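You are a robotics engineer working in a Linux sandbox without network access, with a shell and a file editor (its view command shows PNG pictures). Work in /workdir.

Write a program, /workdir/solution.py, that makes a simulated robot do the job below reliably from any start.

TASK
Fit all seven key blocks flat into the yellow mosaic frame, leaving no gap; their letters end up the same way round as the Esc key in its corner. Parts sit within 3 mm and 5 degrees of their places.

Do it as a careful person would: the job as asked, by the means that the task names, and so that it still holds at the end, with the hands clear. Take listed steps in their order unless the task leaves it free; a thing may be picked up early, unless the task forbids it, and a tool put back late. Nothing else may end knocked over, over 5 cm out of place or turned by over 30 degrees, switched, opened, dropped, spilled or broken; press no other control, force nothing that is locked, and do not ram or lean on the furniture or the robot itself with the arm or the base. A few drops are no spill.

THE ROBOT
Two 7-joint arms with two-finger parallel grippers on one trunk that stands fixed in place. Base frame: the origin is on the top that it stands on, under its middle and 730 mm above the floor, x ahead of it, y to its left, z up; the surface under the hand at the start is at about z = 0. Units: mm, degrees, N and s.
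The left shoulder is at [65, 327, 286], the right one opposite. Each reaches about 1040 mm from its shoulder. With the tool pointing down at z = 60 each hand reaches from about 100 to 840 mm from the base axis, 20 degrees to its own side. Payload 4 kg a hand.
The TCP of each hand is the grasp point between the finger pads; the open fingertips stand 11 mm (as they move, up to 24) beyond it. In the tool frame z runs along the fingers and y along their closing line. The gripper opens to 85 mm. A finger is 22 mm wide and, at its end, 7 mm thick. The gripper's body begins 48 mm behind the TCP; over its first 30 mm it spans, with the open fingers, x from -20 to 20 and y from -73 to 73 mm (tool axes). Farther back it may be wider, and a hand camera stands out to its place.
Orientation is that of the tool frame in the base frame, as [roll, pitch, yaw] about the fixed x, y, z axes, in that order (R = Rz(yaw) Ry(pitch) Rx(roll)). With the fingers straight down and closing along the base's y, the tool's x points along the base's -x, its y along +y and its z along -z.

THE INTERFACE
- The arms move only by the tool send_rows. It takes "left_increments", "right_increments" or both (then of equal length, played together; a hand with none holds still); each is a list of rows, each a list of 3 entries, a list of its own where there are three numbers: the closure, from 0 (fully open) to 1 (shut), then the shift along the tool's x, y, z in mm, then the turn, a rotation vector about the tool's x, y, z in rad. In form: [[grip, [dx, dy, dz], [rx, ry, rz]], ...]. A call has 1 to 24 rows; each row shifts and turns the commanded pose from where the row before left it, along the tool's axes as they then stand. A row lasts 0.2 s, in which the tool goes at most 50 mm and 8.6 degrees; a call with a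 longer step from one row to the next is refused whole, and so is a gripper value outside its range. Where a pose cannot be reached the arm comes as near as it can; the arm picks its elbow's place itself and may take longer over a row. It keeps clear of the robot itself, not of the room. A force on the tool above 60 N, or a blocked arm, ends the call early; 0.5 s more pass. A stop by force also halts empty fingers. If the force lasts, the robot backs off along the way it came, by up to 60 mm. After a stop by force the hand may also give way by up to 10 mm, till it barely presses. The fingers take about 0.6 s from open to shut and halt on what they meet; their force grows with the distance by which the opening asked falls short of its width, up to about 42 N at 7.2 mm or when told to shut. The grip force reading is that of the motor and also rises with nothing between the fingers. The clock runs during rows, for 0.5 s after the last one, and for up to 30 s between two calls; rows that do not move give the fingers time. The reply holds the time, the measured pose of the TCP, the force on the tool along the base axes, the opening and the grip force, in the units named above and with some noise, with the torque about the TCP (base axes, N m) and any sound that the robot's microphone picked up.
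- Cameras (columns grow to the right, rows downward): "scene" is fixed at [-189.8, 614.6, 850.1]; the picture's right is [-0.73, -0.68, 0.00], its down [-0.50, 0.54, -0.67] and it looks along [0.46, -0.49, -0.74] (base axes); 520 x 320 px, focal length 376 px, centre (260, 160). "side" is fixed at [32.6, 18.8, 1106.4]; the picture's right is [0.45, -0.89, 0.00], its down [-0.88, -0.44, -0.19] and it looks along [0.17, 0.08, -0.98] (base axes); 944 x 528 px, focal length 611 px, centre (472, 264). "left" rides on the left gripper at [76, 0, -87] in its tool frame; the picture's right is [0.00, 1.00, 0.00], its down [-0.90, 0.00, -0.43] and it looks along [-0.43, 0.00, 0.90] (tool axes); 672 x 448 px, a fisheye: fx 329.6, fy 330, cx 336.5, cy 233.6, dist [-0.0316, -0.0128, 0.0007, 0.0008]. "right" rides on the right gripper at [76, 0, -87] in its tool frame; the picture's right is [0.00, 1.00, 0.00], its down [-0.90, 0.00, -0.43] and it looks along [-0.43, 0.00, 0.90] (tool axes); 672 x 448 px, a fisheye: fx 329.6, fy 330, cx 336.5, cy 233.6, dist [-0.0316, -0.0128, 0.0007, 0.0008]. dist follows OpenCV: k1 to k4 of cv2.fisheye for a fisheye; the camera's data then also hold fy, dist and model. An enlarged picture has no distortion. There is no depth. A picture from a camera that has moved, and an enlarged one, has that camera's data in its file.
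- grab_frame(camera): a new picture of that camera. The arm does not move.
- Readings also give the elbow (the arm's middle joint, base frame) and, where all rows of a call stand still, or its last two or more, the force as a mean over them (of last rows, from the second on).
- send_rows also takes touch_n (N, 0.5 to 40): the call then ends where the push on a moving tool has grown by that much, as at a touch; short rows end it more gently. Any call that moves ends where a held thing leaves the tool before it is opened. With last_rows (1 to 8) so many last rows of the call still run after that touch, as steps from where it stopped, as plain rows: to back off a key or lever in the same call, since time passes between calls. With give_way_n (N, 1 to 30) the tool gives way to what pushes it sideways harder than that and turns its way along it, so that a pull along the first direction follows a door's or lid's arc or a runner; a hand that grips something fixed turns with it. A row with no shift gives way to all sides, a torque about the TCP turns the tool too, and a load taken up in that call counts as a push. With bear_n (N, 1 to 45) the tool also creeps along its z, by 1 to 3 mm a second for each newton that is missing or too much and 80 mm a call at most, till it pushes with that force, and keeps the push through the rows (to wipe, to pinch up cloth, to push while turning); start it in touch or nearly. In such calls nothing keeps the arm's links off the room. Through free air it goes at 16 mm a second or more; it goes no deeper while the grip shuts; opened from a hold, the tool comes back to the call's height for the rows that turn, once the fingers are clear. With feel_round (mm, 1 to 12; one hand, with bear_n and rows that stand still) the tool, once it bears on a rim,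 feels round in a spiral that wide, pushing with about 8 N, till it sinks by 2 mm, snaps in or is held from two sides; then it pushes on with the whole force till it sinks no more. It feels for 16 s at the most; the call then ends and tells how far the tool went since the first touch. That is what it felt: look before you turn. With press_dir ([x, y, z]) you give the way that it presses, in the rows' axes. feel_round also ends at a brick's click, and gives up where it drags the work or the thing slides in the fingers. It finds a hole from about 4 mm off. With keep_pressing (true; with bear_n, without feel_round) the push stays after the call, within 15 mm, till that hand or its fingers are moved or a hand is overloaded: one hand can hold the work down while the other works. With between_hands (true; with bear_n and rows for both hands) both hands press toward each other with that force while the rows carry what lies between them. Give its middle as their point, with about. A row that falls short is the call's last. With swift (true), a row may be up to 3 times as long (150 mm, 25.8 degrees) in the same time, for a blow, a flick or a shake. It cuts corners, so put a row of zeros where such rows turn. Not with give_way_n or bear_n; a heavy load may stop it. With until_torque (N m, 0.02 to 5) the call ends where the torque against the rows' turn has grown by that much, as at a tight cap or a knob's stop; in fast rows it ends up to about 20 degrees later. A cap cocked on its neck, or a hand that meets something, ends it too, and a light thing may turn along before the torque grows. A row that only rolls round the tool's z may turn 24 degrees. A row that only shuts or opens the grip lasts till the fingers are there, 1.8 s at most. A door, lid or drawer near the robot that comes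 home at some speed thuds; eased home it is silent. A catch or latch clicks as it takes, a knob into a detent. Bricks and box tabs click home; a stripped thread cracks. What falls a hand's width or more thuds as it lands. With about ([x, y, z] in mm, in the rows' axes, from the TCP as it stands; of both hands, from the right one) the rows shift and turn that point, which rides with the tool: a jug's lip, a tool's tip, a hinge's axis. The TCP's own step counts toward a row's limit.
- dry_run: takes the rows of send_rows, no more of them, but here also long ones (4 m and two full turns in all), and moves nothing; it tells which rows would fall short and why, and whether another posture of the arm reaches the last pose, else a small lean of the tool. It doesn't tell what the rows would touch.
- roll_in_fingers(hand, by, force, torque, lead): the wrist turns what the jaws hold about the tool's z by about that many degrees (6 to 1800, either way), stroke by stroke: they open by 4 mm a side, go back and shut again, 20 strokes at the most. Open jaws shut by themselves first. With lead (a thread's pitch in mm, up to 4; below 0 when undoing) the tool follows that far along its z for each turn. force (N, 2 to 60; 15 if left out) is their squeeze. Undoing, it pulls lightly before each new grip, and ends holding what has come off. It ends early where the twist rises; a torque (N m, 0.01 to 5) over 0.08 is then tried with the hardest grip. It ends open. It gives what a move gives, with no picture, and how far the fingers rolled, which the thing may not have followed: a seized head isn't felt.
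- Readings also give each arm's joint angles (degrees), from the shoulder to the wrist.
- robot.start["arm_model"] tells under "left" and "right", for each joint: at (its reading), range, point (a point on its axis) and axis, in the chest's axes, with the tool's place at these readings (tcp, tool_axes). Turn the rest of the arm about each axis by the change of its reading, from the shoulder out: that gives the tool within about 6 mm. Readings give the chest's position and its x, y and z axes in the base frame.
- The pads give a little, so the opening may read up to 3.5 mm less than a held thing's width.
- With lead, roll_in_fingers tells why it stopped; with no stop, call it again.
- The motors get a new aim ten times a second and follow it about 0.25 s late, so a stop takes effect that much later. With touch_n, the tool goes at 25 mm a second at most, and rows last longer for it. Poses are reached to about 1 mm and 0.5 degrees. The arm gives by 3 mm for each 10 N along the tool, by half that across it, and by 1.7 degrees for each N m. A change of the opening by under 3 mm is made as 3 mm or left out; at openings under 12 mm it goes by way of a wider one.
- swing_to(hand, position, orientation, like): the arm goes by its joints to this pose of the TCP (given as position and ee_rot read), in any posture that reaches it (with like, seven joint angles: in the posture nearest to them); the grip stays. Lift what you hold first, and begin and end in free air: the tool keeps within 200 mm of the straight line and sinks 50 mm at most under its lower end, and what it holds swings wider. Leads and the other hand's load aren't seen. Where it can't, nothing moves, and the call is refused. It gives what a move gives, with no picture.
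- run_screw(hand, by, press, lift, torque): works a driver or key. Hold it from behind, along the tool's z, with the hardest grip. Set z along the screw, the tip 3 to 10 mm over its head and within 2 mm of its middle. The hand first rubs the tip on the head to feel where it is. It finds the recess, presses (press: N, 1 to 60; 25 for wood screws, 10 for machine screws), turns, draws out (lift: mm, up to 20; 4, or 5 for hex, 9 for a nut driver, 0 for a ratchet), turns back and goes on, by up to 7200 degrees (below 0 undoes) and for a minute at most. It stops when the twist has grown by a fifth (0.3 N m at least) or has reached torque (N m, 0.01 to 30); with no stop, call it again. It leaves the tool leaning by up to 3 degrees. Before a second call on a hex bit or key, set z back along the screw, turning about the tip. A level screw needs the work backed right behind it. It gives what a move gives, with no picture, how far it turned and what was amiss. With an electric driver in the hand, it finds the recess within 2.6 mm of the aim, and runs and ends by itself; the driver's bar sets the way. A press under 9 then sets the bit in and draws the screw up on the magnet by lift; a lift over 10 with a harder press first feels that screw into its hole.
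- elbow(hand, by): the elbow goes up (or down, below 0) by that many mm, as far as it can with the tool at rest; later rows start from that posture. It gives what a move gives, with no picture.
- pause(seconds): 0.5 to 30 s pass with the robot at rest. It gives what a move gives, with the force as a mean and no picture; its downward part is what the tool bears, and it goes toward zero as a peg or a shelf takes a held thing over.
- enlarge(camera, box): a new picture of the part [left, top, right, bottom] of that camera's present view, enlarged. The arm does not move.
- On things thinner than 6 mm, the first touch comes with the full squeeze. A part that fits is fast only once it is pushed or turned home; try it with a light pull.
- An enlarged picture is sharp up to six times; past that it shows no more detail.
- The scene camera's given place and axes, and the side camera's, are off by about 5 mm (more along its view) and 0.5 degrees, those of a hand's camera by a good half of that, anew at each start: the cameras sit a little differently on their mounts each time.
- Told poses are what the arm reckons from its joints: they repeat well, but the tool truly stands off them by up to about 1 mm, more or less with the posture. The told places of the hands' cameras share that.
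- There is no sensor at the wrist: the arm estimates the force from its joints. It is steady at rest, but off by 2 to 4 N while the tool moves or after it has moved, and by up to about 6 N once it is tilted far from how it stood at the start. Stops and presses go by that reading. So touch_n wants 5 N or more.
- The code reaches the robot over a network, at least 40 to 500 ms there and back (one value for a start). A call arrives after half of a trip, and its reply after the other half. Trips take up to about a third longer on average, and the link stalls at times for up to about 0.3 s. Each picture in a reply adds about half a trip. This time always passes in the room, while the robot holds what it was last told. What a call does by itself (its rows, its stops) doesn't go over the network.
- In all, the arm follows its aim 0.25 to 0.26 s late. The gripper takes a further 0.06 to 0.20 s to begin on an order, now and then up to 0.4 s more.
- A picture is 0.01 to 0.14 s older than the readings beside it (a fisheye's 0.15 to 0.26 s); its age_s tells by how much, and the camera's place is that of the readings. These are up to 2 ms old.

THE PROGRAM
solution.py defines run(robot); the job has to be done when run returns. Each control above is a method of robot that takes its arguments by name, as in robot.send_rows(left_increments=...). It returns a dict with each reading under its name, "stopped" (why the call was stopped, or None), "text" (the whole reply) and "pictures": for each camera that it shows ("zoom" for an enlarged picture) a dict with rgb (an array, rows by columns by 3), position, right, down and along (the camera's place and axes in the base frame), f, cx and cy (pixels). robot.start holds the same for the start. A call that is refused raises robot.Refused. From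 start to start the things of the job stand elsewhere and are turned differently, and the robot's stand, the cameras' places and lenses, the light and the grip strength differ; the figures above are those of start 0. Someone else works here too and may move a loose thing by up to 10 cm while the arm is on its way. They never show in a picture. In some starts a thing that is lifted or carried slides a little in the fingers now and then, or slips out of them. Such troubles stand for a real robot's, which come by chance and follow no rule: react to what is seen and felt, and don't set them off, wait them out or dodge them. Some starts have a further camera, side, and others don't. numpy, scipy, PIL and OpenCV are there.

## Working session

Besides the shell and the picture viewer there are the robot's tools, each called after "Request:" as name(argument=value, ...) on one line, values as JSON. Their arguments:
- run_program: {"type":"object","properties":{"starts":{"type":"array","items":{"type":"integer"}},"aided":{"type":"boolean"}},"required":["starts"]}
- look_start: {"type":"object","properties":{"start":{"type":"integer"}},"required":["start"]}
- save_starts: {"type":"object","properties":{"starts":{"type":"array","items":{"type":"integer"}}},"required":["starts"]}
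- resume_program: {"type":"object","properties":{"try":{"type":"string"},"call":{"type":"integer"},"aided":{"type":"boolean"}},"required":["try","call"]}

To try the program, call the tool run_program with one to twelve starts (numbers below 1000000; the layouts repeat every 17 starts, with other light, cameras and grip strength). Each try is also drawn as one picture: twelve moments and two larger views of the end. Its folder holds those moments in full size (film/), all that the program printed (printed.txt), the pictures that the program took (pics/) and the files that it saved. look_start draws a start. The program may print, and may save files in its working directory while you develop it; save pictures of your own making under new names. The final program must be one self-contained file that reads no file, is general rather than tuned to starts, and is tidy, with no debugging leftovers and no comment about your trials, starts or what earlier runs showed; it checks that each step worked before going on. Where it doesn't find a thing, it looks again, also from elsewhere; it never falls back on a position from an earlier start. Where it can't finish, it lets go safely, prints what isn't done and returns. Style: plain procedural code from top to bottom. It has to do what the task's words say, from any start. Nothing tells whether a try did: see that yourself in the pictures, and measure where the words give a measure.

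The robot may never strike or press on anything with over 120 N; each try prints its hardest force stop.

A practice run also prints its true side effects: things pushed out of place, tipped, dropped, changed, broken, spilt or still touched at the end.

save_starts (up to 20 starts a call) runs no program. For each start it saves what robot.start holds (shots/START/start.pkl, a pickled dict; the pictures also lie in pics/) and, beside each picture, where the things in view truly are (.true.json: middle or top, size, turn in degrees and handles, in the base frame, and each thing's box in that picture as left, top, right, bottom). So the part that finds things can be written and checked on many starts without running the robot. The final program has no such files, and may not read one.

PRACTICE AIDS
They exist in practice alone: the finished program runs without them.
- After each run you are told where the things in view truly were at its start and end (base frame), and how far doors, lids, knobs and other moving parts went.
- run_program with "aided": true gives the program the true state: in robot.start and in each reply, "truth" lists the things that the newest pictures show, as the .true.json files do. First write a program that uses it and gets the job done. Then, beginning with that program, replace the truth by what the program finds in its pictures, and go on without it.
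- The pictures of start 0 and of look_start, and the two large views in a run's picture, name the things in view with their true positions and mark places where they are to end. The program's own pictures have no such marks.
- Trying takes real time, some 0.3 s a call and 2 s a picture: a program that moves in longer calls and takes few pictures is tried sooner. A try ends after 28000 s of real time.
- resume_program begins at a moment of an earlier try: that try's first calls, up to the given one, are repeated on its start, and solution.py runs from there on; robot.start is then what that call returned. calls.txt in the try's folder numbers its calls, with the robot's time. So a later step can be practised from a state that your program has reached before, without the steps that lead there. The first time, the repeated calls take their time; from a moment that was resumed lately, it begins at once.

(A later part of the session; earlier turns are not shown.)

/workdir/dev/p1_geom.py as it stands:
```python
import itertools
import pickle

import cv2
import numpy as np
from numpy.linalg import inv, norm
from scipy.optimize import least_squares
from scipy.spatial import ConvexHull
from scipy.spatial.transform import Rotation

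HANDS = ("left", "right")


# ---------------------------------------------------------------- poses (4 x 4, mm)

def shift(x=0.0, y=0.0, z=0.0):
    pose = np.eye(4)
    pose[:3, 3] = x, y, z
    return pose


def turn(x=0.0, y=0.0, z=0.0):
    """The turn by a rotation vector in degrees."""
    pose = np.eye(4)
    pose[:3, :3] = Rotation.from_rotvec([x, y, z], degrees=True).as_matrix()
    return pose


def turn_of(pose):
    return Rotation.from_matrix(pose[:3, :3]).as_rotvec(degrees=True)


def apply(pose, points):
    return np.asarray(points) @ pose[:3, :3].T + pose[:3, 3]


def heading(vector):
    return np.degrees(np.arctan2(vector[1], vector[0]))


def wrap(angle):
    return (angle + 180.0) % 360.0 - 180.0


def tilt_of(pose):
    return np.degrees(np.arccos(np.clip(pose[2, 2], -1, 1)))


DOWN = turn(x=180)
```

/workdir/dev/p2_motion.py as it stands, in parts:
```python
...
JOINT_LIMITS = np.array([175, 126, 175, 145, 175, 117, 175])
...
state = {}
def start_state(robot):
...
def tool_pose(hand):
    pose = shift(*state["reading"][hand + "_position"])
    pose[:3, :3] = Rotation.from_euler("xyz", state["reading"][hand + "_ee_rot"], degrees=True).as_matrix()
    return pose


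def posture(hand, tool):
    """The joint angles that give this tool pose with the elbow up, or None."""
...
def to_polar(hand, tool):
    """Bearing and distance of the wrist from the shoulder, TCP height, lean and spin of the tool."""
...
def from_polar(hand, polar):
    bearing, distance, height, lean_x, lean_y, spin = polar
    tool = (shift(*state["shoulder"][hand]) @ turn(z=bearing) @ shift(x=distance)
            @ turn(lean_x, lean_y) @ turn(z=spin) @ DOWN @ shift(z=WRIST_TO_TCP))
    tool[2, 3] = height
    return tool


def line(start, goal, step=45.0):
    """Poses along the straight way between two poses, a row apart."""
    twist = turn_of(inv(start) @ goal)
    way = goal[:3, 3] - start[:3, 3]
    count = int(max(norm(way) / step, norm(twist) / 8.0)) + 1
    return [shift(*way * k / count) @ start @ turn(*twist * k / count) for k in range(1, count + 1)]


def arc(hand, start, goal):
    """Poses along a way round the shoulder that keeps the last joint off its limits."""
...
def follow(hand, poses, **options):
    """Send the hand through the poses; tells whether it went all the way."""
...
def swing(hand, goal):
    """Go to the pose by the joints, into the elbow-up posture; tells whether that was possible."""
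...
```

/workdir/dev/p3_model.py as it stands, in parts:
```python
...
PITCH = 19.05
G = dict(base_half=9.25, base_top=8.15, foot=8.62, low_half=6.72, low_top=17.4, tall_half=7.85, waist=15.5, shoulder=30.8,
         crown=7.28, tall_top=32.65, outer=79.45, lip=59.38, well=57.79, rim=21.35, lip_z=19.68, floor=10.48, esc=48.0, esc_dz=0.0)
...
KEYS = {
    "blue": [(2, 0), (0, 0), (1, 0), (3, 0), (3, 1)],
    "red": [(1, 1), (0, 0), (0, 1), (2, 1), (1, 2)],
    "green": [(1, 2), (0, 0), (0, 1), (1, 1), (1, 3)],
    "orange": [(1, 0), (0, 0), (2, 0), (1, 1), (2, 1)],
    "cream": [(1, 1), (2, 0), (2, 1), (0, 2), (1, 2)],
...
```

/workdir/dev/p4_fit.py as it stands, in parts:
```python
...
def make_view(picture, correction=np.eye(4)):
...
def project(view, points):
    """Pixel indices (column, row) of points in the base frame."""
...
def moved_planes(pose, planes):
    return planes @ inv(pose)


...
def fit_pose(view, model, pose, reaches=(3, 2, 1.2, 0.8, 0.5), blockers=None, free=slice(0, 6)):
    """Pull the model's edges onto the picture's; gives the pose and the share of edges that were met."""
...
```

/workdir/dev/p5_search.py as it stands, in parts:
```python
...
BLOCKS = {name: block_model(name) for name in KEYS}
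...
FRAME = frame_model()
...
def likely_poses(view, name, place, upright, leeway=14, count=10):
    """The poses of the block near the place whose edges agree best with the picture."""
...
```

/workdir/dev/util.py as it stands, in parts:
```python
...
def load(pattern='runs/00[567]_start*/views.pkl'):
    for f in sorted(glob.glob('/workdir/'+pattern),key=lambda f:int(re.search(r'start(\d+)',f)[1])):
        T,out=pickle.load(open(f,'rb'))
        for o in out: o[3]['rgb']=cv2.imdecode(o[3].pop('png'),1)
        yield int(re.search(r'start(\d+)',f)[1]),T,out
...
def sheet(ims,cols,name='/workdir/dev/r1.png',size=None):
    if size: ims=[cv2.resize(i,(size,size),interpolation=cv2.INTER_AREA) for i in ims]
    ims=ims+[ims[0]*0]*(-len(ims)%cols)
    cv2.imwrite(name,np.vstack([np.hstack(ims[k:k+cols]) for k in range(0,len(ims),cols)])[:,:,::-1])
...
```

```bash
cd /workdir; cat dev/p4_fit.py dev/p5_search.py dev/m_collect.py dev/util.py dev/t_search.py
```

```text
# ---------------------------------------------------------------- fitting a shape to a picture

def make_view(picture, correction=np.eye(4)):
    told = shift(*picture["position"])
    axes = np.column_stack([picture["right"], picture["down"], picture["along"]])
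    told[:3, :3] = Rotation.from_matrix(axes).as_matrix()
    return dict(told=told, camera=told @ correction, image=picture["rgb"].astype(np.float32), blurred={},
                focal=np.array([picture["f"], picture.get("fy", picture["f"])]),
                centre=np.array([picture["cx"], picture["cy"]]), fisheye=picture.get("dist"))


def project(view, points):
    """Pixel indices (column, row) of points in the base frame."""
    local = apply(inv(view["camera"]), points)
    if view["fisheye"] is None:
        flat = local[..., :2] / np.maximum(local[..., 2:], 1.0)
    else:
        radius = norm(local[..., :2], axis=-1, keepdims=True) + 1e-9
        angle = np.arctan2(radius, local[..., 2:])
        flat = local[..., :2] / radius * angle * np.polyval([*view["fisheye"][::-1], 1], angle ** 2)
    return flat * view["focal"] + view["centre"] - 0.5


def in_picture(view, pixels, margin=4):
    return ((pixels > margin) & (pixels < np.array(view["image"].shape[1::-1]) - margin)).all(axis=-1)


def sample(view, pixels, blur):
    """The colours at a two-dimensional array of pixels, blurred by about so many pixels."""
    level = max(0, round(2 * np.log2(blur / 0.7)))
    if level not in view["blurred"]:
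        view["blurred"][level] = cv2.GaussianBlur(view["image"], (0, 0), 0.7 * 2 ** (level / 2))
    return cv2.remap(view["blurred"][level], pixels.astype(np.float32), None, cv2.INTER_LINEAR,
                     borderMode=cv2.BORDER_REPLICATE)


def moved_planes(pose, planes):
    return planes @ inv(pose)


def hidden(points, eye, planes, slack=0.15):
    """Which points one of the solids hides from the eye."""
    normals = planes[..., :3].reshape(-1, 3).astype(np.float32)
    depth = normals @ points.T.astype(np.float32) + (planes[..., 3].reshape(-1, 1) + slack).astype(np.float32)
    slope = normals @ (eye - points).T.astype(np.float32) + np.float32(1e-9)
    crossing = (-depth / slope).reshape(len(planes), 6, -1)
    entering = (slope < 0).reshape(crossing.shape)
    enter = np.where(entering, crossing, 0).max(axis=1)
    leave = np.where(entering, 1, crossing).min(axis=1)
    return (np.maximum(enter, 0) < leave).any(axis=0)


def visible_edges(view, model, pose, blockers=None):
    """The model's edge points in view: their indices, pixels, and directions in the picture."""
    eye = view["camera"][:3, 3]
    points = apply(pose, model["points"])
    pixels = project(view, points)
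    along = project(view, points + model["tangents"] @ pose[:3, :3].T) - pixels
    seen = in_picture(view, pixels) & ~hidden(model["points"], apply(inv(pose), eye), model["planes"])
    seen &= norm(along, axis=1) > 0.3 * view["focal"][0] / norm(points - eye, axis=1)
    if blockers is not None:
        seen &= ~hidden(points, eye, blockers, slack=-0.5)
    return np.flatnonzero(seen), pixels[seen], along[seen]


def seek_edges(view, pixels, along, reach):
    """For each edge point: the normal, the offset of the best edge within reach (pixels) and its strength."""
    normals = along[:, ::-1] * [1, -1] / norm(along, axis=1, keepdims=True)
    step = max(0.6, reach / 7)
    count = int(np.ceil(reach / step))
    offsets = np.arange(-count - 3, count + 4) * step
    across = pixels[:, None] + offsets[:, None] * normals[:, None]
    profile = sum(sample(view, across + k * along[:, None], step) for k in (-1.2, -0.6, 0, 0.6, 1.2)) / 5
    contrast = norm(profile[:, 4:] - profile[:, :-4], axis=2) / (norm(profile[:, 2:-2], axis=2) + 60)
    before, middle, after = contrast[:, :-2], contrast[:, 1:-1], contrast[:, 2:]
    offsets = offsets[3:-3]
    strength = np.where((middle >= before) & (middle > after), middle ** 2 / (middle ** 2 + 0.05 ** 2), 0)
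    best = (strength * (1 + np.minimum(middle, 0.4)) * np.exp(-(offsets / reach) ** 2)).argmax(axis=1)
    pick = np.arange(len(pixels)), best
    bend = np.minimum(before[pick] - 2 * middle[pick] + after[pick], -1e-6)
    between = np.clip((before[pick] - after[pick]) / (2 * bend), -0.5, 0.5)
    return normals, offsets[best] + between * step, strength[pick]


def fit_pose(view, model, pose, reaches=(3, 2, 1.2, 0.8, 0.5), blockers=None, free=slice(0, 6)):
    """Pull the model's edges onto the picture's; gives the pose and the share of edges that were met."""
    middle = apply(pose, model["corners"].mean(axis=0))
    scale = view["focal"][0] / apply(inv(view["camera"]), middle)[2]
    support = 0.0
    for reach in np.repeat(reaches, 2):
        index, pixels, along = visible_edges(view, model, pose, blockers)
        if len(index) < 25:
            return pose, 0.0
        reach = max(reach * scale, 1.8)
        normals, offsets, strength = seek_edges(view, pixels, along, reach)
        points = apply(pose, model["points"][index])
        pull = np.stack([((project(view, points + step) - pixels) * normals).sum(axis=1) * 10
                         for step in np.eye(3) * 0.1], axis=1)
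        slopes = np.hstack([pull, np.cross(points - middle, pull) / 30])[:, free]
        change = np.zeros(6)
        for _ in range(4):
            weights = strength / (1 + ((offsets - slopes @ change[free]) / (0.35 * reach)) ** 2) ** 2
            change[free] = np.linalg.solve(slopes.T * weights @ slopes + 0.01 * scale ** 2 * np.eye(slopes.shape[1]),
                                           slopes.T * weights @ offsets)
        support = np.mean(strength * np.exp(-((offsets - slopes @ change[free]) / max(0.4 * scale, 1.2)) ** 2))
        pose = shift(*middle + change[:3]) @ turn(*np.degrees(change[3:] / 30)) @ shift(*-middle) @ pose
    return pose, support


# ---------------------------------------------------------------- finding a block in any attitude

BLOCKS = {name: block_model(name) for name in KEYS}
COARSE_BLOCKS = {name: block_model(name, 6.0) for name in KEYS}
FRAME = frame_model()
BINS, CELL, HALF_CELLS = 12, 1.5, 54


def facing(direction):
    """A turn whose z axis points along the direction."""
    axis = np.cross([0, 0, 1], direction)
    return turn(*axis / max(norm(axis), 1e-9) * heading([direction[2], norm(direction[:2])]))


def sphere_points(count):
    heights = 1 - (2 * np.arange(count) + 1) / count
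    angles = np.arange(count) * np.pi * (3 - np.sqrt(5))
    return np.column_stack([np.sqrt(1 - heights ** 2) * np.cos(angles), np.sqrt(1 - heights ** 2) * np.sin(angles), heights])


def edge_maps(view, plane):
    """How much edge of each direction there is in the cells of a square patch of the plane."""
    steps = (np.arange(3 * (2 * HALF_CELLS + 1)) - 3 * HALF_CELLS - 1) * CELL / 3
    grid = apply(plane, np.stack(np.meshgrid(steps, steps, [0]), axis=-1)[:, :, 0])
    pixels = project(view, grid)
    patch = sample(view, pixels, 0.3 * view["focal"][0] / norm(plane[:3, 3] - view["camera"][:3, 3]))
    light = norm(patch, axis=2, keepdims=True) + 60
    across, down = (cv2.Sobel(patch, -1, *order, scale=0.25) / light for order in ((1, 0), (0, 1)))
    cosine, sine, total = (cv2.GaussianBlur(part.sum(axis=2), (0, 0), 1.0) for part in (
        across ** 2 - down ** 2, 2 * across * down, across ** 2 + down ** 2))
    strength = np.hypot(cosine, sine) / (total + 0.05 ** 2) * in_picture(view, pixels)
    maps = np.array([cv2.dilate(strength * np.exp(5 * (np.cos(np.arctan2(sine, cosine) - 2 * np.pi * k / BINS) + 1) * -1),
                                np.ones((3, 3))) for k in range(BINS)])
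    maps = np.array([cv2.GaussianBlur(one, (0, 0), 1.5)[1::3, 1::3] for one in maps])
    return np.uint8(100 + 150 * (maps - 0.6 * maps.mean(axis=0)))


def likely_poses(view, name, place, upright, leeway=14, count=10):
    """The poses of the block near the place whose edges agree best with the picture."""
    model = COARSE_BLOCKS[name]
    middle = model["corners"].mean(axis=0)
    ray = place - view["camera"][:3, 3]
    plane = shift(*place) @ facing(ray)
    size = 2 * leeway + 1
    windows = np.lib.stride_tricks.sliding_window_view(edge_maps(view, plane), (size, size), axis=(1, 2))
    rolls = np.arange(0, 360, 6)
    spins = np.exp(1j * np.radians(rolls))
    found = []
    for direction in sphere_points(340):
        aspect = inv(facing(direction)) @ shift(*-middle)
        up = (complex(*aspect[:2, 2]) * spins * complex(*plane[2, :2]).conjugate()).real + aspect[2, 2] * plane[2, 2]
        wanted = (up > np.cos(np.radians(30))) == upright
        if not wanted.any():
            continue
        seen = ~hidden(model["points"], middle - direction * norm(ray), model["planes"])
        ends = apply(aspect, [model["points"][seen], (model["points"] + model["tangents"])[seen]])
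        flat = (ends[..., 0] + 1j * ends[..., 1]) / (1 + ends[..., 2] / norm(ray))
        long = abs(flat[1] - flat[0]) > 0.45
        spots, angles = flat[0, long] / CELL, np.angle(flat[1] - flat[0], deg=True)[long]
        for roll, spin in zip(rolls[wanted], spins[wanted]):
            rows, columns = (np.clip(np.round(part).astype(int) + HALF_CELLS - leeway, 0, windows.shape[1] - 1)
                             for part in ((spots * spin).imag, (spots * spin).real))
            bins = np.round((angles + roll) * BINS / 180).astype(int) % BINS
            scores = windows[bins, rows, columns].sum(axis=0, dtype=np.uint16)
            found.append((int(scores.max()) - 115 * len(spots), scores.argmax(), roll, aspect))
    poses = []
    for _, best, roll, aspect in sorted(found, key=lambda entry: -entry[0])[:300]:
        row, column = divmod(best, size)
        pose = plane @ shift((column - leeway) * CELL, (row - leeway) * CELL) @ turn(z=roll) @ aspect
        if len(poses) < count and all(gap_between(model, pose, other) > 7 for other in poses):
            poses.append(pose)
    return poses


def gap_between(model, pose, other):
    return norm(apply(pose, model["corners"]) - apply(other, model["corners"]), axis=1).max()


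CAMERA = shift(76, 0, -87) @ np.array([[0, -0.9022, -0.4313, 0], [1, 0, 0, 0], [0, -0.4313, 0.9022, 0], [0, 0, 0, 1]])

def zoom_box(hand, centre, radius):
    local = apply(inv(tool_pose(hand) @ CAMERA), centre)
    ang = np.arctan2(norm(local[:2]), local[2])
    uv = np.array([336.5, 233.6]) + 330 * ang * (1-0.0316*ang**2-0.0128*ang**4) * local[:2] / norm(local[:2])
    w = 330 * radius / norm(local)
    return [int(max(0,uv[0]-w)), int(max(0,uv[1]-w)), int(min(672,uv[0]+w)), int(min(448,uv[1]+w))], uv, ang

def show(tag,h):
    r=state['reading'];print(tag,h,r['clock'],r[h+'_position'],r[h+'_ee_rot'],r[h+'_joint angles'],'nominal',posture(h,tool_pose(h)).round(0),r['stopped'],[l for l in r['text'].split('\n') if ':' not in l[:22]])

def pack(p):
    p=dict(p);p['png']=cv2.imencode('.png',p.pop('rgb'))[1];return p

def run(robot):
    start_state(robot)
    print(list(robot.start['pictures']))
    T={t['name']:t for t in robot.start['truth']}
    out=[];done=set()
    for h in HANDS:
        p=tool_pose(h)[:3,3];b=heading(p-state['shoulder'][h])
        ok=swing(h,shift(p[0],p[1],400)@turn(z=b+(150 if h=='left' else -150))@DOWN);show('swing %s'%ok,h)
    for h in HANDS:
        p=state['aim'][h][:3,3];b=heading(p-state['shoulder'][h]);s=1 if h=='left' else -1
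        for spin in (150,-30):
            ok=follow(h,arc(h,state['aim'][h],shift(p[0],p[1],400)@turn(z=b+s*spin)@DOWN));show('survey %s'%ok,h)
            r=robot.grab_frame(camera=h);out.append(('survey',h,None,pack(r['pictures'][h]),tool_pose(h)))
            for t in r['truth']: T[t['name']]=t
            for n,t in T.items():
                if 'board' in n or n in done: continue
                box,uv,ang=zoom_box(h,t['centre'],70 if 'key' in n else 130)
                if 30<uv[1]<280 and ang<.75:
                    r=robot.enlarge(camera=h,box=box);out.append(('far',h,n,pack(r['pictures']['zoom']),tool_pose(h)));done.add(n)
    print('missed',set(T)-done)
    for h in HANDS:
        home=state['aim'][h]
        o='right' if h=='left' else 'left'
        fr=np.array(T['mosaic frame']['centre'])
        mine=[n for n in T if 'key' in n and (n.split()[0] in('red','green','blue'))==(h=='right')]
        az=[heading(np.array(T[n]['centre'])-state['shoulder'][o]) for n in T if 'key' in n and n not in mine]
        pk=max((from_polar(o,[a,280,470,0,0,0]) for a in az),key=lambda q:norm(q[:2,3]-fr[:2]))
        ok=follow(o,arc(o,state['aim'][o],pk));show('park %s'%ok,o)
        for k,n in enumerate(mine+['mosaic frame']*3):
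            c=np.array(T[n]['centre'],float);d=c-state['shoulder'][h];b=heading(d)
            spin=(30,-60,100,-20)[k] if 'key' in n else (120,0,-120)[k-len(mine)]
            g=shift(c[0],c[1],130 if 'key' in n else 150)@turn(z=b+spin)@DOWN@shift(x=-15)
            pol=to_polar(h,g);pol[1]=max(pol[1],260);g=from_polar(h,pol)
            if norm(g[:2,3])<220: continue
            ok=follow(h,arc(h,state['aim'][h],g)+[g]);show('near %s %s'%(n,ok),h)
            box,uv,ang=zoom_box(h,c,70 if 'key' in n else 125)
            r=robot.enlarge(camera=h,box=box);out.append(('near',h,n,pack(r['pictures']['zoom']),tool_pose(h)))
    pickle.dump((T,out),open('views.pkl','wb'))
    for h in HANDS:
        g=from_polar(h,[-90 if h=='left' else 90,330,100,0,0,0]);s=inv(state['aim'][h])@g
        print(robot.dry_run(**{h+'_increments':[[0,s[:3,3].tolist(),np.radians(turn_of(s)).tolist()]]})['text'])
import glob,re,json,sys,time
def load(pattern='runs/00[567]_start*/views.pkl'):
    for f in sorted(glob.glob('/workdir/'+pattern),key=lambda f:int(re.search(r'start(\d+)',f)[1])):
        T,out=pickle.load(open(f,'rb'))
        for o in out: o[3]['rgb']=cv2.imdecode(o[3].pop('png'),1)
        yield int(re.search(r'start(\d+)',f)[1]),T,out
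def true_pose(t):
    n=t['name'].split()[0]
    if n=='mosaic': return shift(*t['centre'][:2],0)@turn(z=t['yaw'])
    c=block_model(n)['corners'];m=(c.min(0)+c.max(0))/2
    return shift(*t['centre'])@turn(z=t['yaw'])@shift(*-m)
def draw(view,model,pose,im=None,blockers=None,col=(0,255,255),k=1):
    if im is None: im=cv2.resize(view['image'],None,fx=k,fy=k,interpolation=cv2.INTER_CUBIC).clip(0,255).astype(np.uint8)
    i,px,al=visible_edges(view,model,pose,blockers)
    for p,a in zip(px,al):
        cv2.line(im,tuple((((p-a*.7+.5)*k-.5)*16).astype(int).tolist()),tuple((((p+a*.7+.5)*k-.5)*16).astype(int).tolist()),col,1,cv2.LINE_AA,4)
    return im
def sheet(ims,cols,name='/workdir/dev/r1.png',size=None):
    if size: ims=[cv2.resize(i,(size,size),interpolation=cv2.INTER_AREA) for i in ims]
    ims=ims+[ims[0]*0]*(-len(ims)%cols)
    cv2.imwrite(name,np.vstack([np.hstack(ims[k:k+cols]) for k in range(0,len(ims),cols)])[:,:,::-1])
np.set_printoptions(precision=2,suppress=True,linewidth=200)
for f in 'p1_geom p2_motion p3_model p4_fit p5_search util'.split(): exec(open(f'/workdir/dev/{f}.py').read())
rng=np.random.default_rng(0);ims=[];t0=time.time();N=0
for s,T,out in load():
    for kind,h,n,p,tool in out:
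        if kind!='survey' and 'key' in n:
            v=make_view(p);name=n.split()[0];t=T[n];m=BLOCKS[name]
            place=np.array([*(t['centre'][:2]+rng.uniform(-10,10,2)),22]);res=[]
            for up in ([True] if N%4 else [True,False]) if t['tilt']<40 else [True,False]:
                for k,q in enumerate(likely_poses(v,name,place,up)):
                    pose,sup=fit_pose(v,m,q,(2,1.2,.8,.5))
                    res.append((sup,k,pose,up))
            N+=1
            res.sort(key=lambda r:-r[0]);sup,k,pose,up=res[0]
            c=m['corners'];err=apply(pose,(c.min(0)+c.max(0))/2)-t['centre']
            second=[r for r in res if gap_between(m,r[2],pose)>12]
            first=min(r[1] for r in res if gap_between(m,r[2],pose)<4)
            bad=norm(err[:2])>9 or abs(wrap(heading(pose[:,0])-t['yaw']))>4 or abs(tilt_of(pose)-t['tilt'])>3
            if bad or sup<.55 or first>0 or (second and second[0][0]>sup-.15):
                print(s,kind,name,'sup %.2f rank %d second %.2f'%(sup,first,second[0][0] if second else 0),second and second[0][3],err,'tilt %.0f/%d'%(tilt_of(pose),t['tilt']),'BAD' if bad else '')
                if bad or sup<.5: ims.append(draw(v,m,pose))
print(N,time.time()-t0)
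if ims: sheet(ims[:16],4,size=450)
```

```bash
cd /workdir; cat > dev/r4.py <<'E'
for f in 'p1_geom p2_motion p3_model p4_fit p5_search util'.split(): exec(open(f'/workdir/dev/{f}.py').read())
ims=[]
for s,T,out in load():
    if s in (17,19):
        ims+=[o[3]['rgb'] for o in out if o[0]=='survey']
sheet(ims,2)
E
python dev/r4.py; cat dev/t_geo2.py; cat shots/0/pics/000_side.true.json | head -c 1500
```

```text
for f in 'p1_geom p2_motion p3_model p4_fit util'.split(): exec(open(f'/workdir/dev/{f}.py').read())
G.update({'base_half': 9.15, 'base_top': 8.1, 'foot': 8.65, 'low_half': 6.72, 'low_top': 17.4, 'tall_half': 7.87, 'crown': 7.33, 'tall_top': 32.8,'lip': 59.38, 'well': 57.79, 'rim': 21.35, 'lip_z': 19.68, 'floor': 10.48, 'esc': 48.0})
FM=frame_model();D=[];B=[]
def X(x): return shift(*x[:3])@turn(*x[3:6])
for s,T,out in load():
  for hh in HANDS:
    obs=[]
    for kind,h,n,p,tool in out:
        if h==hh and kind!='survey' and 'frame' in n:
            v=make_view(p);pose,sup=fit_pose(v,FM,true_pose(T[n]),(7,5,3,2,1.2,.8,.5))
            if sup>.5: obs.append((v['told'],inv(v['told'])@pose,kind))
    t=T['mosaic frame']
    def res(x,sc,obs):
        r=[x[:3]/3,x[3:6]/.4]
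        for told,M,kind in obs:
            M=M.copy();M[:3,3]*=sc
            e=inv(shift(x[6],x[7],0)@turn(z=x[8]))@told@X(x)@M
            r+=[e[:3,3]/.5,turn_of(e)/.1]
        return np.concatenate(r)
    x0=np.array([0,0,0,0,0,0,*t['centre'][:2],t['yaw']],float)
    near=[o for o in obs if o[2]=='near']
    if len(near)<3: continue
    o=least_squares(res,x0,args=(1,near));far=[(q[0]@X(o.x)@q[1])[2,3] for q in obs if q[2]=='far']
    zs=[];
    for kind,h,n,p,tool in out:
        if h==hh and kind!='survey' and 'key' in n and T[n]['tilt']==0 and T[n]['centre'][2]==26:
            v=make_view(p,X(o.x));m=block_model(n.split()[0]);pose,sup=fit_pose(v,m,true_pose(T[n]),(5,3,2,1.2,.8,.5))
            if sup>.4: zs.append((kind[0],round(float(pose[2,3]),1)));B.append([v,pose,n.split()[0],kind]);v['blurred'].clear()
    print(s,hh,o.x[:6],o.x[6:]-x0[6:],'res',np.abs(o.fun[6:].reshape(-1,6)).max(0)*[.5,.5,.5,.1,.1,.1],'far z',np.array(far),zs)
names='base_half base_top foot low_half low_top tall_half crown tall_top'.split()
for it in range(4):
    A=[];b=[];Z={'near':[],'far':[]};tl=[]
    for e in B:
        v,pose,n,kind=e;m=block_model(n,3.,G)
        pose=shift(*pose[:3,3])@turn(z=heading(pose[:,0]))
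        pose,sup=fit_pose(v,m,pose,(1,.6),free=[0,1,2,5]);e[1]=pose;Z[kind].append(pose[2,3])
        i,px,al=visible_edges(v,m,pose);sc=v['focal'][0]/apply(inv(v['camera']),pose[:3,3])[2]
        nr,off,st=seek_edges(v,px,al,max(1.8,sc*.7));J=[]
        for k in names:
            m2=block_model(n,3.,{**G,k:G[k]+.002})
            J.append(((project(v,apply(pose,m2['points'][i]))-px)*nr).sum(1)/.002)
        Jp=[((project(v,apply(pose@d,m['points'][i]))-px)*nr).sum(1)/.01 for d in [shift(*x) for x in np.eye(3)*.01]+[turn(z=.01)]]
        w=np.sqrt(st/(1+(off/sc/.3)**2)**2)[:,None]/sc
        J=np.array(J).T*w;Jp=np.array(Jp).T*w;r=off[:,None]*w
        Q=np.linalg.qr(Jp)[0];A.append(J-Q@(Q.T@J));b.append(r-Q@(Q.T@r))
        if it==3: tl.append(turn_of(inv(pose)@fit_pose(v,m,pose,(.8,.5))[0]))
        v['blurred'].clear()
    A=np.vstack(A);b=np.vstack(b)[:,0];d=np.linalg.solve(A.T@A+np.eye(len(names)),A.T@b)
    for k,x in zip(names,d): G[k]+=x
    print({k:round(float(G[k]),2) for k in names},{k:(np.median(z),np.std(z)) for k,z in Z.items()})
print(np.std(tl,0))
{"time_s": 0.0, "things": [{"name": "mosaic frame", "centre": [260.0, 69.0, 14.0], "size": [159.0, 159.0, 29.0], "yaw": 35.0, "tilt": 0, "foot_top_z": [0.0, 29.0], "box": [453, 209, 553, 307]}, {"name": "blue key block", "centre": [353.0, -317.0, 26.0], "size": [76.0, 38.0, 33.0], "yaw": -138.0, "tilt": 0, "foot_top_z": [9.0, 42.0], "box": [709, 284, 735, 330]}, {"name": "red key block", "centre": [268.0, -189.0, 26.0], "size": [57.0, 57.0, 33.0], "yaw": 160.0, "tilt": 0, "foot_top_z": [9.0, 42.0], "box": [618, 302, 655, 331]}, {"name": "cream key block", "centre": [308.0, 319.0, 26.0], "size": [57.0, 57.0, 33.0], "yaw": -111.0, "tilt": 0, "foot_top_z": [9.0, 42.0], "box": [373, 166, 415, 191]}, {"name": "green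 key block", "centre": [394.0, -199.0, 26.0], "size": [38.0, 76.0, 33.0], "yaw": -16.0, "tilt": 0, "foot_top_z": [9.0, 42.0], "box": [643, 244, 689, 272]}, {"name": "black key block", "centre": [392.0, 321.0, 26.0], "size": [38.0, 76.0, 33.0], "yaw": 161.0, "tilt": 0, "foot_top_z": [9.0, 42.0], "box": [393, 124, 428, 159]}, {"name": "orange key block", "centre": [261.0, 516.0, 26.0], "size": [57.0, 38.0, 33.0], "yaw": -126.0, "tilt": 0, "foot_top_z": [9.0, 42.0], "box": [280, 135, 307, 170]}, {"name": "grey key block", "centre": [427.0, 478.0, 26.0], "size": [57.0, 57.0, 33.0], "yaw": -129.0, "tilt": 0, "foot_top_z": [9.0, 42.0], "box": [330, 69, 363, 108]}, {"name": "right block board", "centre": [320.0, -228.0, 5.0], "size": [250.0, 240.0, 9.0], "yaw": -106.0, "tilt":
```

View /workdir/dev/r1.png

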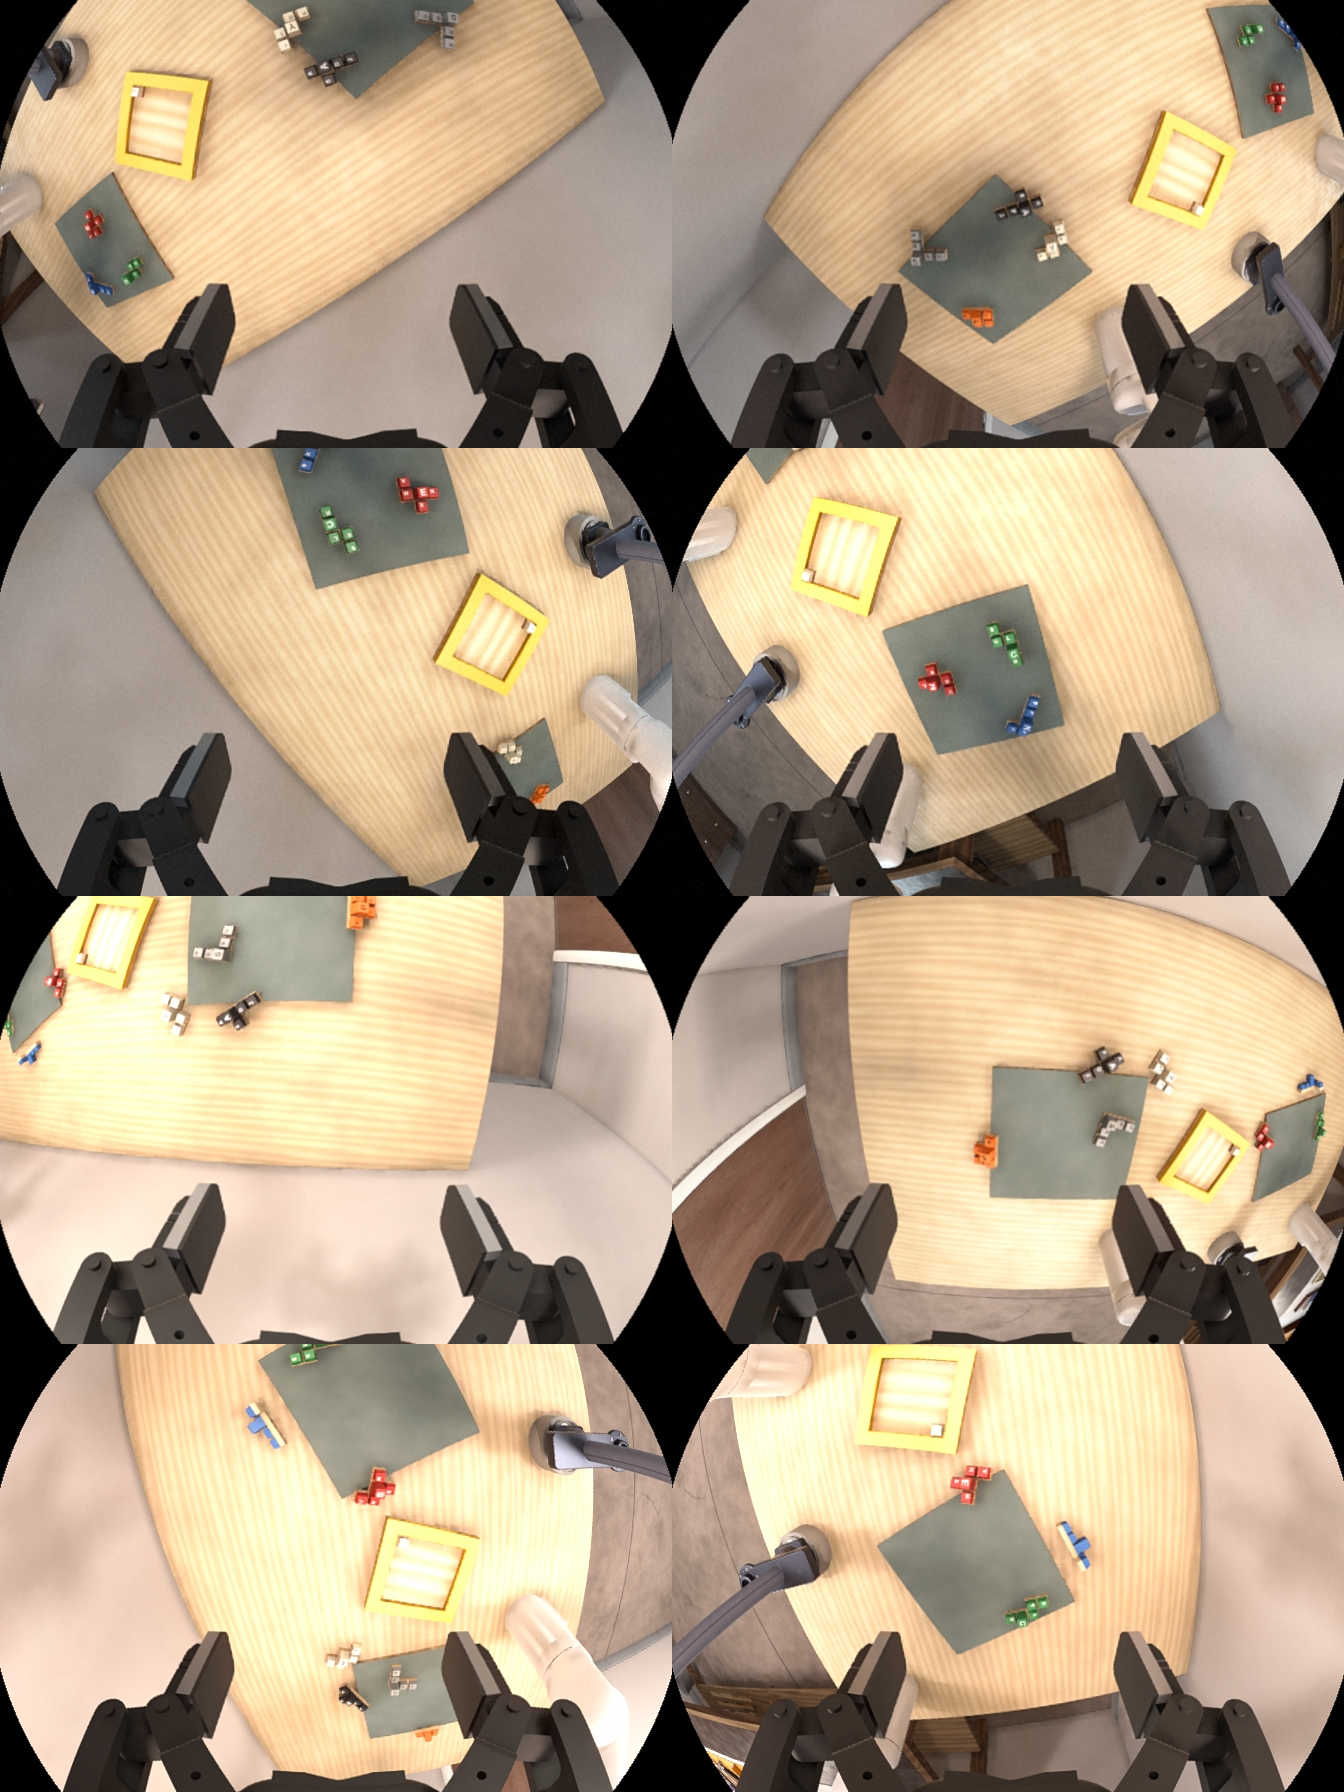

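View /workdir/start0/pics/000_side.png

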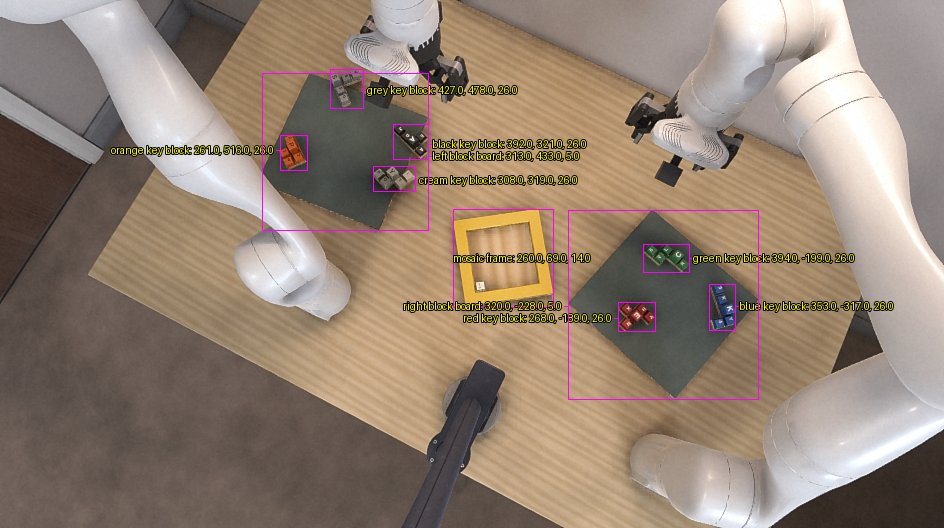

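```bash
cd /workdir; cat > dev/m_exp1.py <<'E'

PLACES = {"red": (2, 1), "blue": (4, 0), "green": (1, 3), "grey": (0, 5), "orange": (3, 4), "black": (5, 3), "cream": (3, 2)}
TIP = 24.3
LOG = open('log.txt', 'w'); VIEWS = []
np.set_printoptions(precision=2, suppress=True, linewidth=200)
def log(*a): print('%.1f' % state['reading']['clock'], *a, file=LOG, flush=True)
def six(p): return np.array([*p[:3, 3], *turn_of(p)])
def show(tag, h):
    r = state['reading']
    log(tag, 'err', tool_pose(h)[:3,3]-state['aim'][h][:3,3], turn_of(tool_pose(h)@inv(state['aim'][h])), 'F', r[h+'_wrist_force'], r[h+'_wrist_torque'], 'w', r[h+'_gripper_width'], r[h+'_grasp_force'], r['stopped'], [l for l in r['text'].split('\n') if ':' not in l[:22]])

def place_of(name):
    column, row = PLACES[name]
    return state["frame"] @ shift((column - 2.5) * PITCH, (2.5 - row) * PITCH, G['floor'])

def look(hand, centre, radius, tag=''):
    lens = dict(state["lens"][hand], camera=tool_pose(hand) @ state["mount"][hand] @ state["correction"][hand])
    pixel = project(lens, centre)
    half = lens["focal"][0] * np.arctan(radius / norm(centre - lens["camera"][:3, 3]))
    box = np.clip([*pixel - half, *pixel + half], 0, np.tile(lens["image"].shape[1::-1], 2))
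    r = state["robot"].enlarge(camera=hand, box=box.astype(int).tolist())
    p = dict(r["pictures"]["zoom"]); p['png'] = cv2.imencode('.png', p.pop('rgb'))[1]
    VIEWS.append(dict(tag=tag, hand=hand, p=p, tool=tool_pose(hand), corr=state['correction'][hand], frame=state['frame'], truth=r.get('truth'), width=state['reading'][hand+'_gripper_width']))
    return make_view(r["pictures"]["zoom"], state["correction"][hand])

def go(hand, goal):
    return follow(hand, arc(hand, state['aim'][hand], goal) + [goal])
def straight(hand, goal, step=45, **o):
    return follow(hand, line(state['aim'][hand], goal, step) + [goal], **o)
def jaws(hand, w):
    state['opening'][hand] = w
    follow(hand, [state['aim'][hand]] * 2)

def calibrate(hand):
    c = state['frame'][:3, 3]; b = heading(c - state['shoulder'][hand]); obs = []
    for spin in (120, 0, -120):
        g = shift(c[0], c[1], 150) @ turn(z=b + spin) @ DOWN @ shift(x=-15)
        pol = to_polar(hand, g); pol[1] = max(pol[1], 260)
        go(hand, from_polar(hand, pol))
        v = look(hand, c, 135, 'calib')
        pose, sup = fit_pose(v, FRAME, state['frame'], (7, 5, 3, 2, 1.2, .8, .5))
        obs.append((v['told'], inv(v['camera']) @ pose)); log('calib', sup)
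    def res(x):
        r = [x[:3] / 3, x[3:6] / .4]
        for told, M in obs:
            e = inv(shift(x[6], x[7], 0) @ turn(z=x[8])) @ told @ shift(*x[:3]) @ turn(*x[3:6]) @ M
            r += [e[:3, 3] / .5, turn_of(e) / .1]
        return np.concatenate(r)
    x = least_squares(res, [0] * 6 + [c[0], c[1], heading(state['frame'][:, 0])]).x
    state['correction'][hand] = shift(*x[:3]) @ turn(*x[3:6]); state['frame'] = shift(x[6], x[7], 0) @ turn(z=x[8]); log('calib', x)

def true_pose(t):
    n = t['name'].split()[0]
    if n == 'mosaic': return shift(*t['centre'][:2], 0) @ turn(z=t['yaw'])
    c = BLOCKS[n]['corners']; m = (c.min(0) + c.max(0)) / 2
    return shift(*t['centre']) @ turn(z=t['yaw']) @ shift(*-m)

def reachable(hand, tool):
    q = posture(hand, tool)
    return q is not None and (abs(q) < JOINT_LIMITS - 3).all()

def run(robot):
    start_state(robot)
    state['lens'] = {h: make_view(robot.start['pictures'][h]) for h in HANDS}
    state['mount'] = {h: inv(tool_pose(h)) @ state['lens'][h]['told'] for h in HANDS}
    state['correction'] = {h: np.eye(4) for h in HANDS}
    T = {t['name'].split()[0]: t for t in robot.start['truth']}
    state['frame'] = true_pose(T['mosaic'])
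    for h in HANDS:
        p = tool_pose(h)[:3, 3]; b = heading(p - state['shoulder'][h])
        swing(h, shift(p[0], p[1], 400) @ turn(z=b) @ DOWN)
    try:
      for h, names in (('right', ['blue', 'red', 'green']), ('left', ['grey', 'black', 'orange', 'cream'])):
        o = 'right' if h == 'left' else 'left'
        az = [heading(np.array(T[n]['centre']) - state['shoulder'][o]) for n in KEYS if n not in names]
        go(o, max((from_polar(o, [a, 280, 470, 0, 0, 0]) for a in az), key=lambda q: norm(q[:2, 3] - state['frame'][:2, 3])))
        calibrate(h)
        for n in names:
            m = BLOCKS[n]; pose = true_pose(T[n])
            gs = [turn(z=90 * k) @ shift(x=0, z=20.5 + TIP) @ DOWN for k in range(4)]
            gs = [g for g in gs if reachable(h, pose @ g) and reachable(h, place_of(n) @ g)]
            g = max(gs, key=lambda g: m['keys'].mean(0) @ g[:2, 0])
            state['opening'][h] = 40
            go(h, pose @ g @ shift(z=-90))
            v = look(h, apply(pose, m['corners'].mean(0)), 65, 'pick ' + n)
            best = max((fit_pose(v, m, q, (2, 1.2, .8, .5)) for q in [pose] + likely_poses(v, n, apply(pose, m['corners'].mean(0)), True, count=3)), key=lambda r: r[1])
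            log(n, 'seen', six(inv(pose) @ best[0]), best[1]); pose = best[0]
            straight(h, pose @ g @ shift(z=-20)); show('pre', h)
            straight(h, pose @ g, touch_n=10); show('at', h)
            jaws(h, 0); show('shut', h)
            held = inv(tool_pose(h)) @ pose
            straight(h, shift(z=65) @ state['aim'][h]); show('lift', h)
            go(h, shift(z=42) @ place_of(n) @ g); show('hover', h)
            v = look(h, apply(tool_pose(h) @ inv(g), m['corners'].mean(0)), 60, 'held ' + n)
            bp, sup = fit_pose(v, m, tool_pose(h) @ inv(g), (2, 1.2, .8, .5)); log('held', six(g @ inv(tool_pose(h)) @ bp), sup)
            held = inv(tool_pose(h)) @ bp
            v = look(h, state['frame'][:3, 3], 150, 'frame ' + n)
            fp, sup = fit_pose(v, FRAME, state['frame'], (3, 2, 1.2, .8, .5), moved_planes(bp, m['planes'])); log('frame', six(inv(state['frame']) @ fp), sup)
            state['frame'] = fp
            goal = place_of(n) @ inv(held)
            for z in (36, 20, 11):
                straight(h, shift(z=z) @ goal, 8, touch_n=8); show('down %d' % z, h)
            straight(h, shift(z=-3) @ goal, 2, touch_n=8); show('touch', h)
            log('off', six(inv(place_of(n)) @ tool_pose(h) @ held))
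            if (tool_pose(h) @ inv(goal))[2, 3] > 2.5 or tool_pose(h)[2, 3] - goal[2, 3] > 2.5:
                follow(h, [state['aim'][h]] * 2, bear_n=12, feel_round=2); show('feel', h)
                log('off', six(inv(place_of(n)) @ tool_pose(h) @ held))
            look(h, place_of(n)[:3, 3], 80, 'in ' + n)
            jaws(h, 24); show('open', h)
            straight(h, shift(z=80) @ tool_pose(h))
            v = look(h, state['frame'][:3, 3], 130, 'after ' + n)
            bp, sup = fit_pose(v, m, place_of(n), (2, 1.2, .8, .5)); log('after', six(inv(place_of(n)) @ bp), sup)
    finally:
        pickle.dump(VIEWS, open('views.pkl', 'wb'))
E
cat dev/p1_geom.py dev/p2_motion.py dev/p3_model.py dev/p4_fit.py dev/p5_search.py dev/m_exp1.py > solution.py; python -c "import solution"
```

```text
(no output)
```

Request:
run_program(starts=[0], aided=true)

```text
start 0: the program ran to its end; ended at 261 s after 142 calls; force stops 0; side effects: none; picture: runs/007_start0/film.png
truly, at the start (base frame, mm): mosaic frame middle [260.0, 69.0, 14.0], turned 35.0 degrees; blue key block middle [353.0, -317.0, 26.0], turned -138.0 degrees; red key block middle [268.0, -189.0, 26.0], turned 160.0 degrees; cream key block middle [308.0, 319.0, 26.0], turned -111.0 degrees; green key block middle [394.0, -199.0, 26.0], turned -16.0 degrees; black key block middle [392.0, 321.0, 26.0], turned 161.0 degrees; orange key block middle [261.0, 516.0, 26.0], turned -126.0 degrees; grey key block middle [427.0, 478.0, 26.0], turned -129.0 degrees; right block board middle [320.0, -228.0, 5.0], turned -106.0 degrees; left block board middle [313.0, 433.0, 5.0], turned -85.0 degrees
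truly, at the end (base frame, mm): mosaic frame middle [259.0, 70.0, 14.0], turned 35.0 degrees; blue key block middle [253.0, 113.0, 28.0], turned 35.0 degrees; red key block middle [234.0, 88.0, 28.0], turned 35.0 degrees; cream key block middle [261.0, 82.0, 28.0], turned 35.0 degrees; green key block middle [228.0, 47.0, 28.0], turned 35.0 degrees; black key block middle [302.0, 76.0, 28.0], turned 36.0 degrees; orange key block middle [289.0, 43.0, 28.0], turned 35.0 degrees; grey key block middle [252.0, 29.0, 28.0], turned 35.0 degrees; right block board middle [320.0, -228.0, 5.0], turned -106.0 degrees; left block board middle [313.0, 433.0, 5.0], turned -85.0 degrees
```

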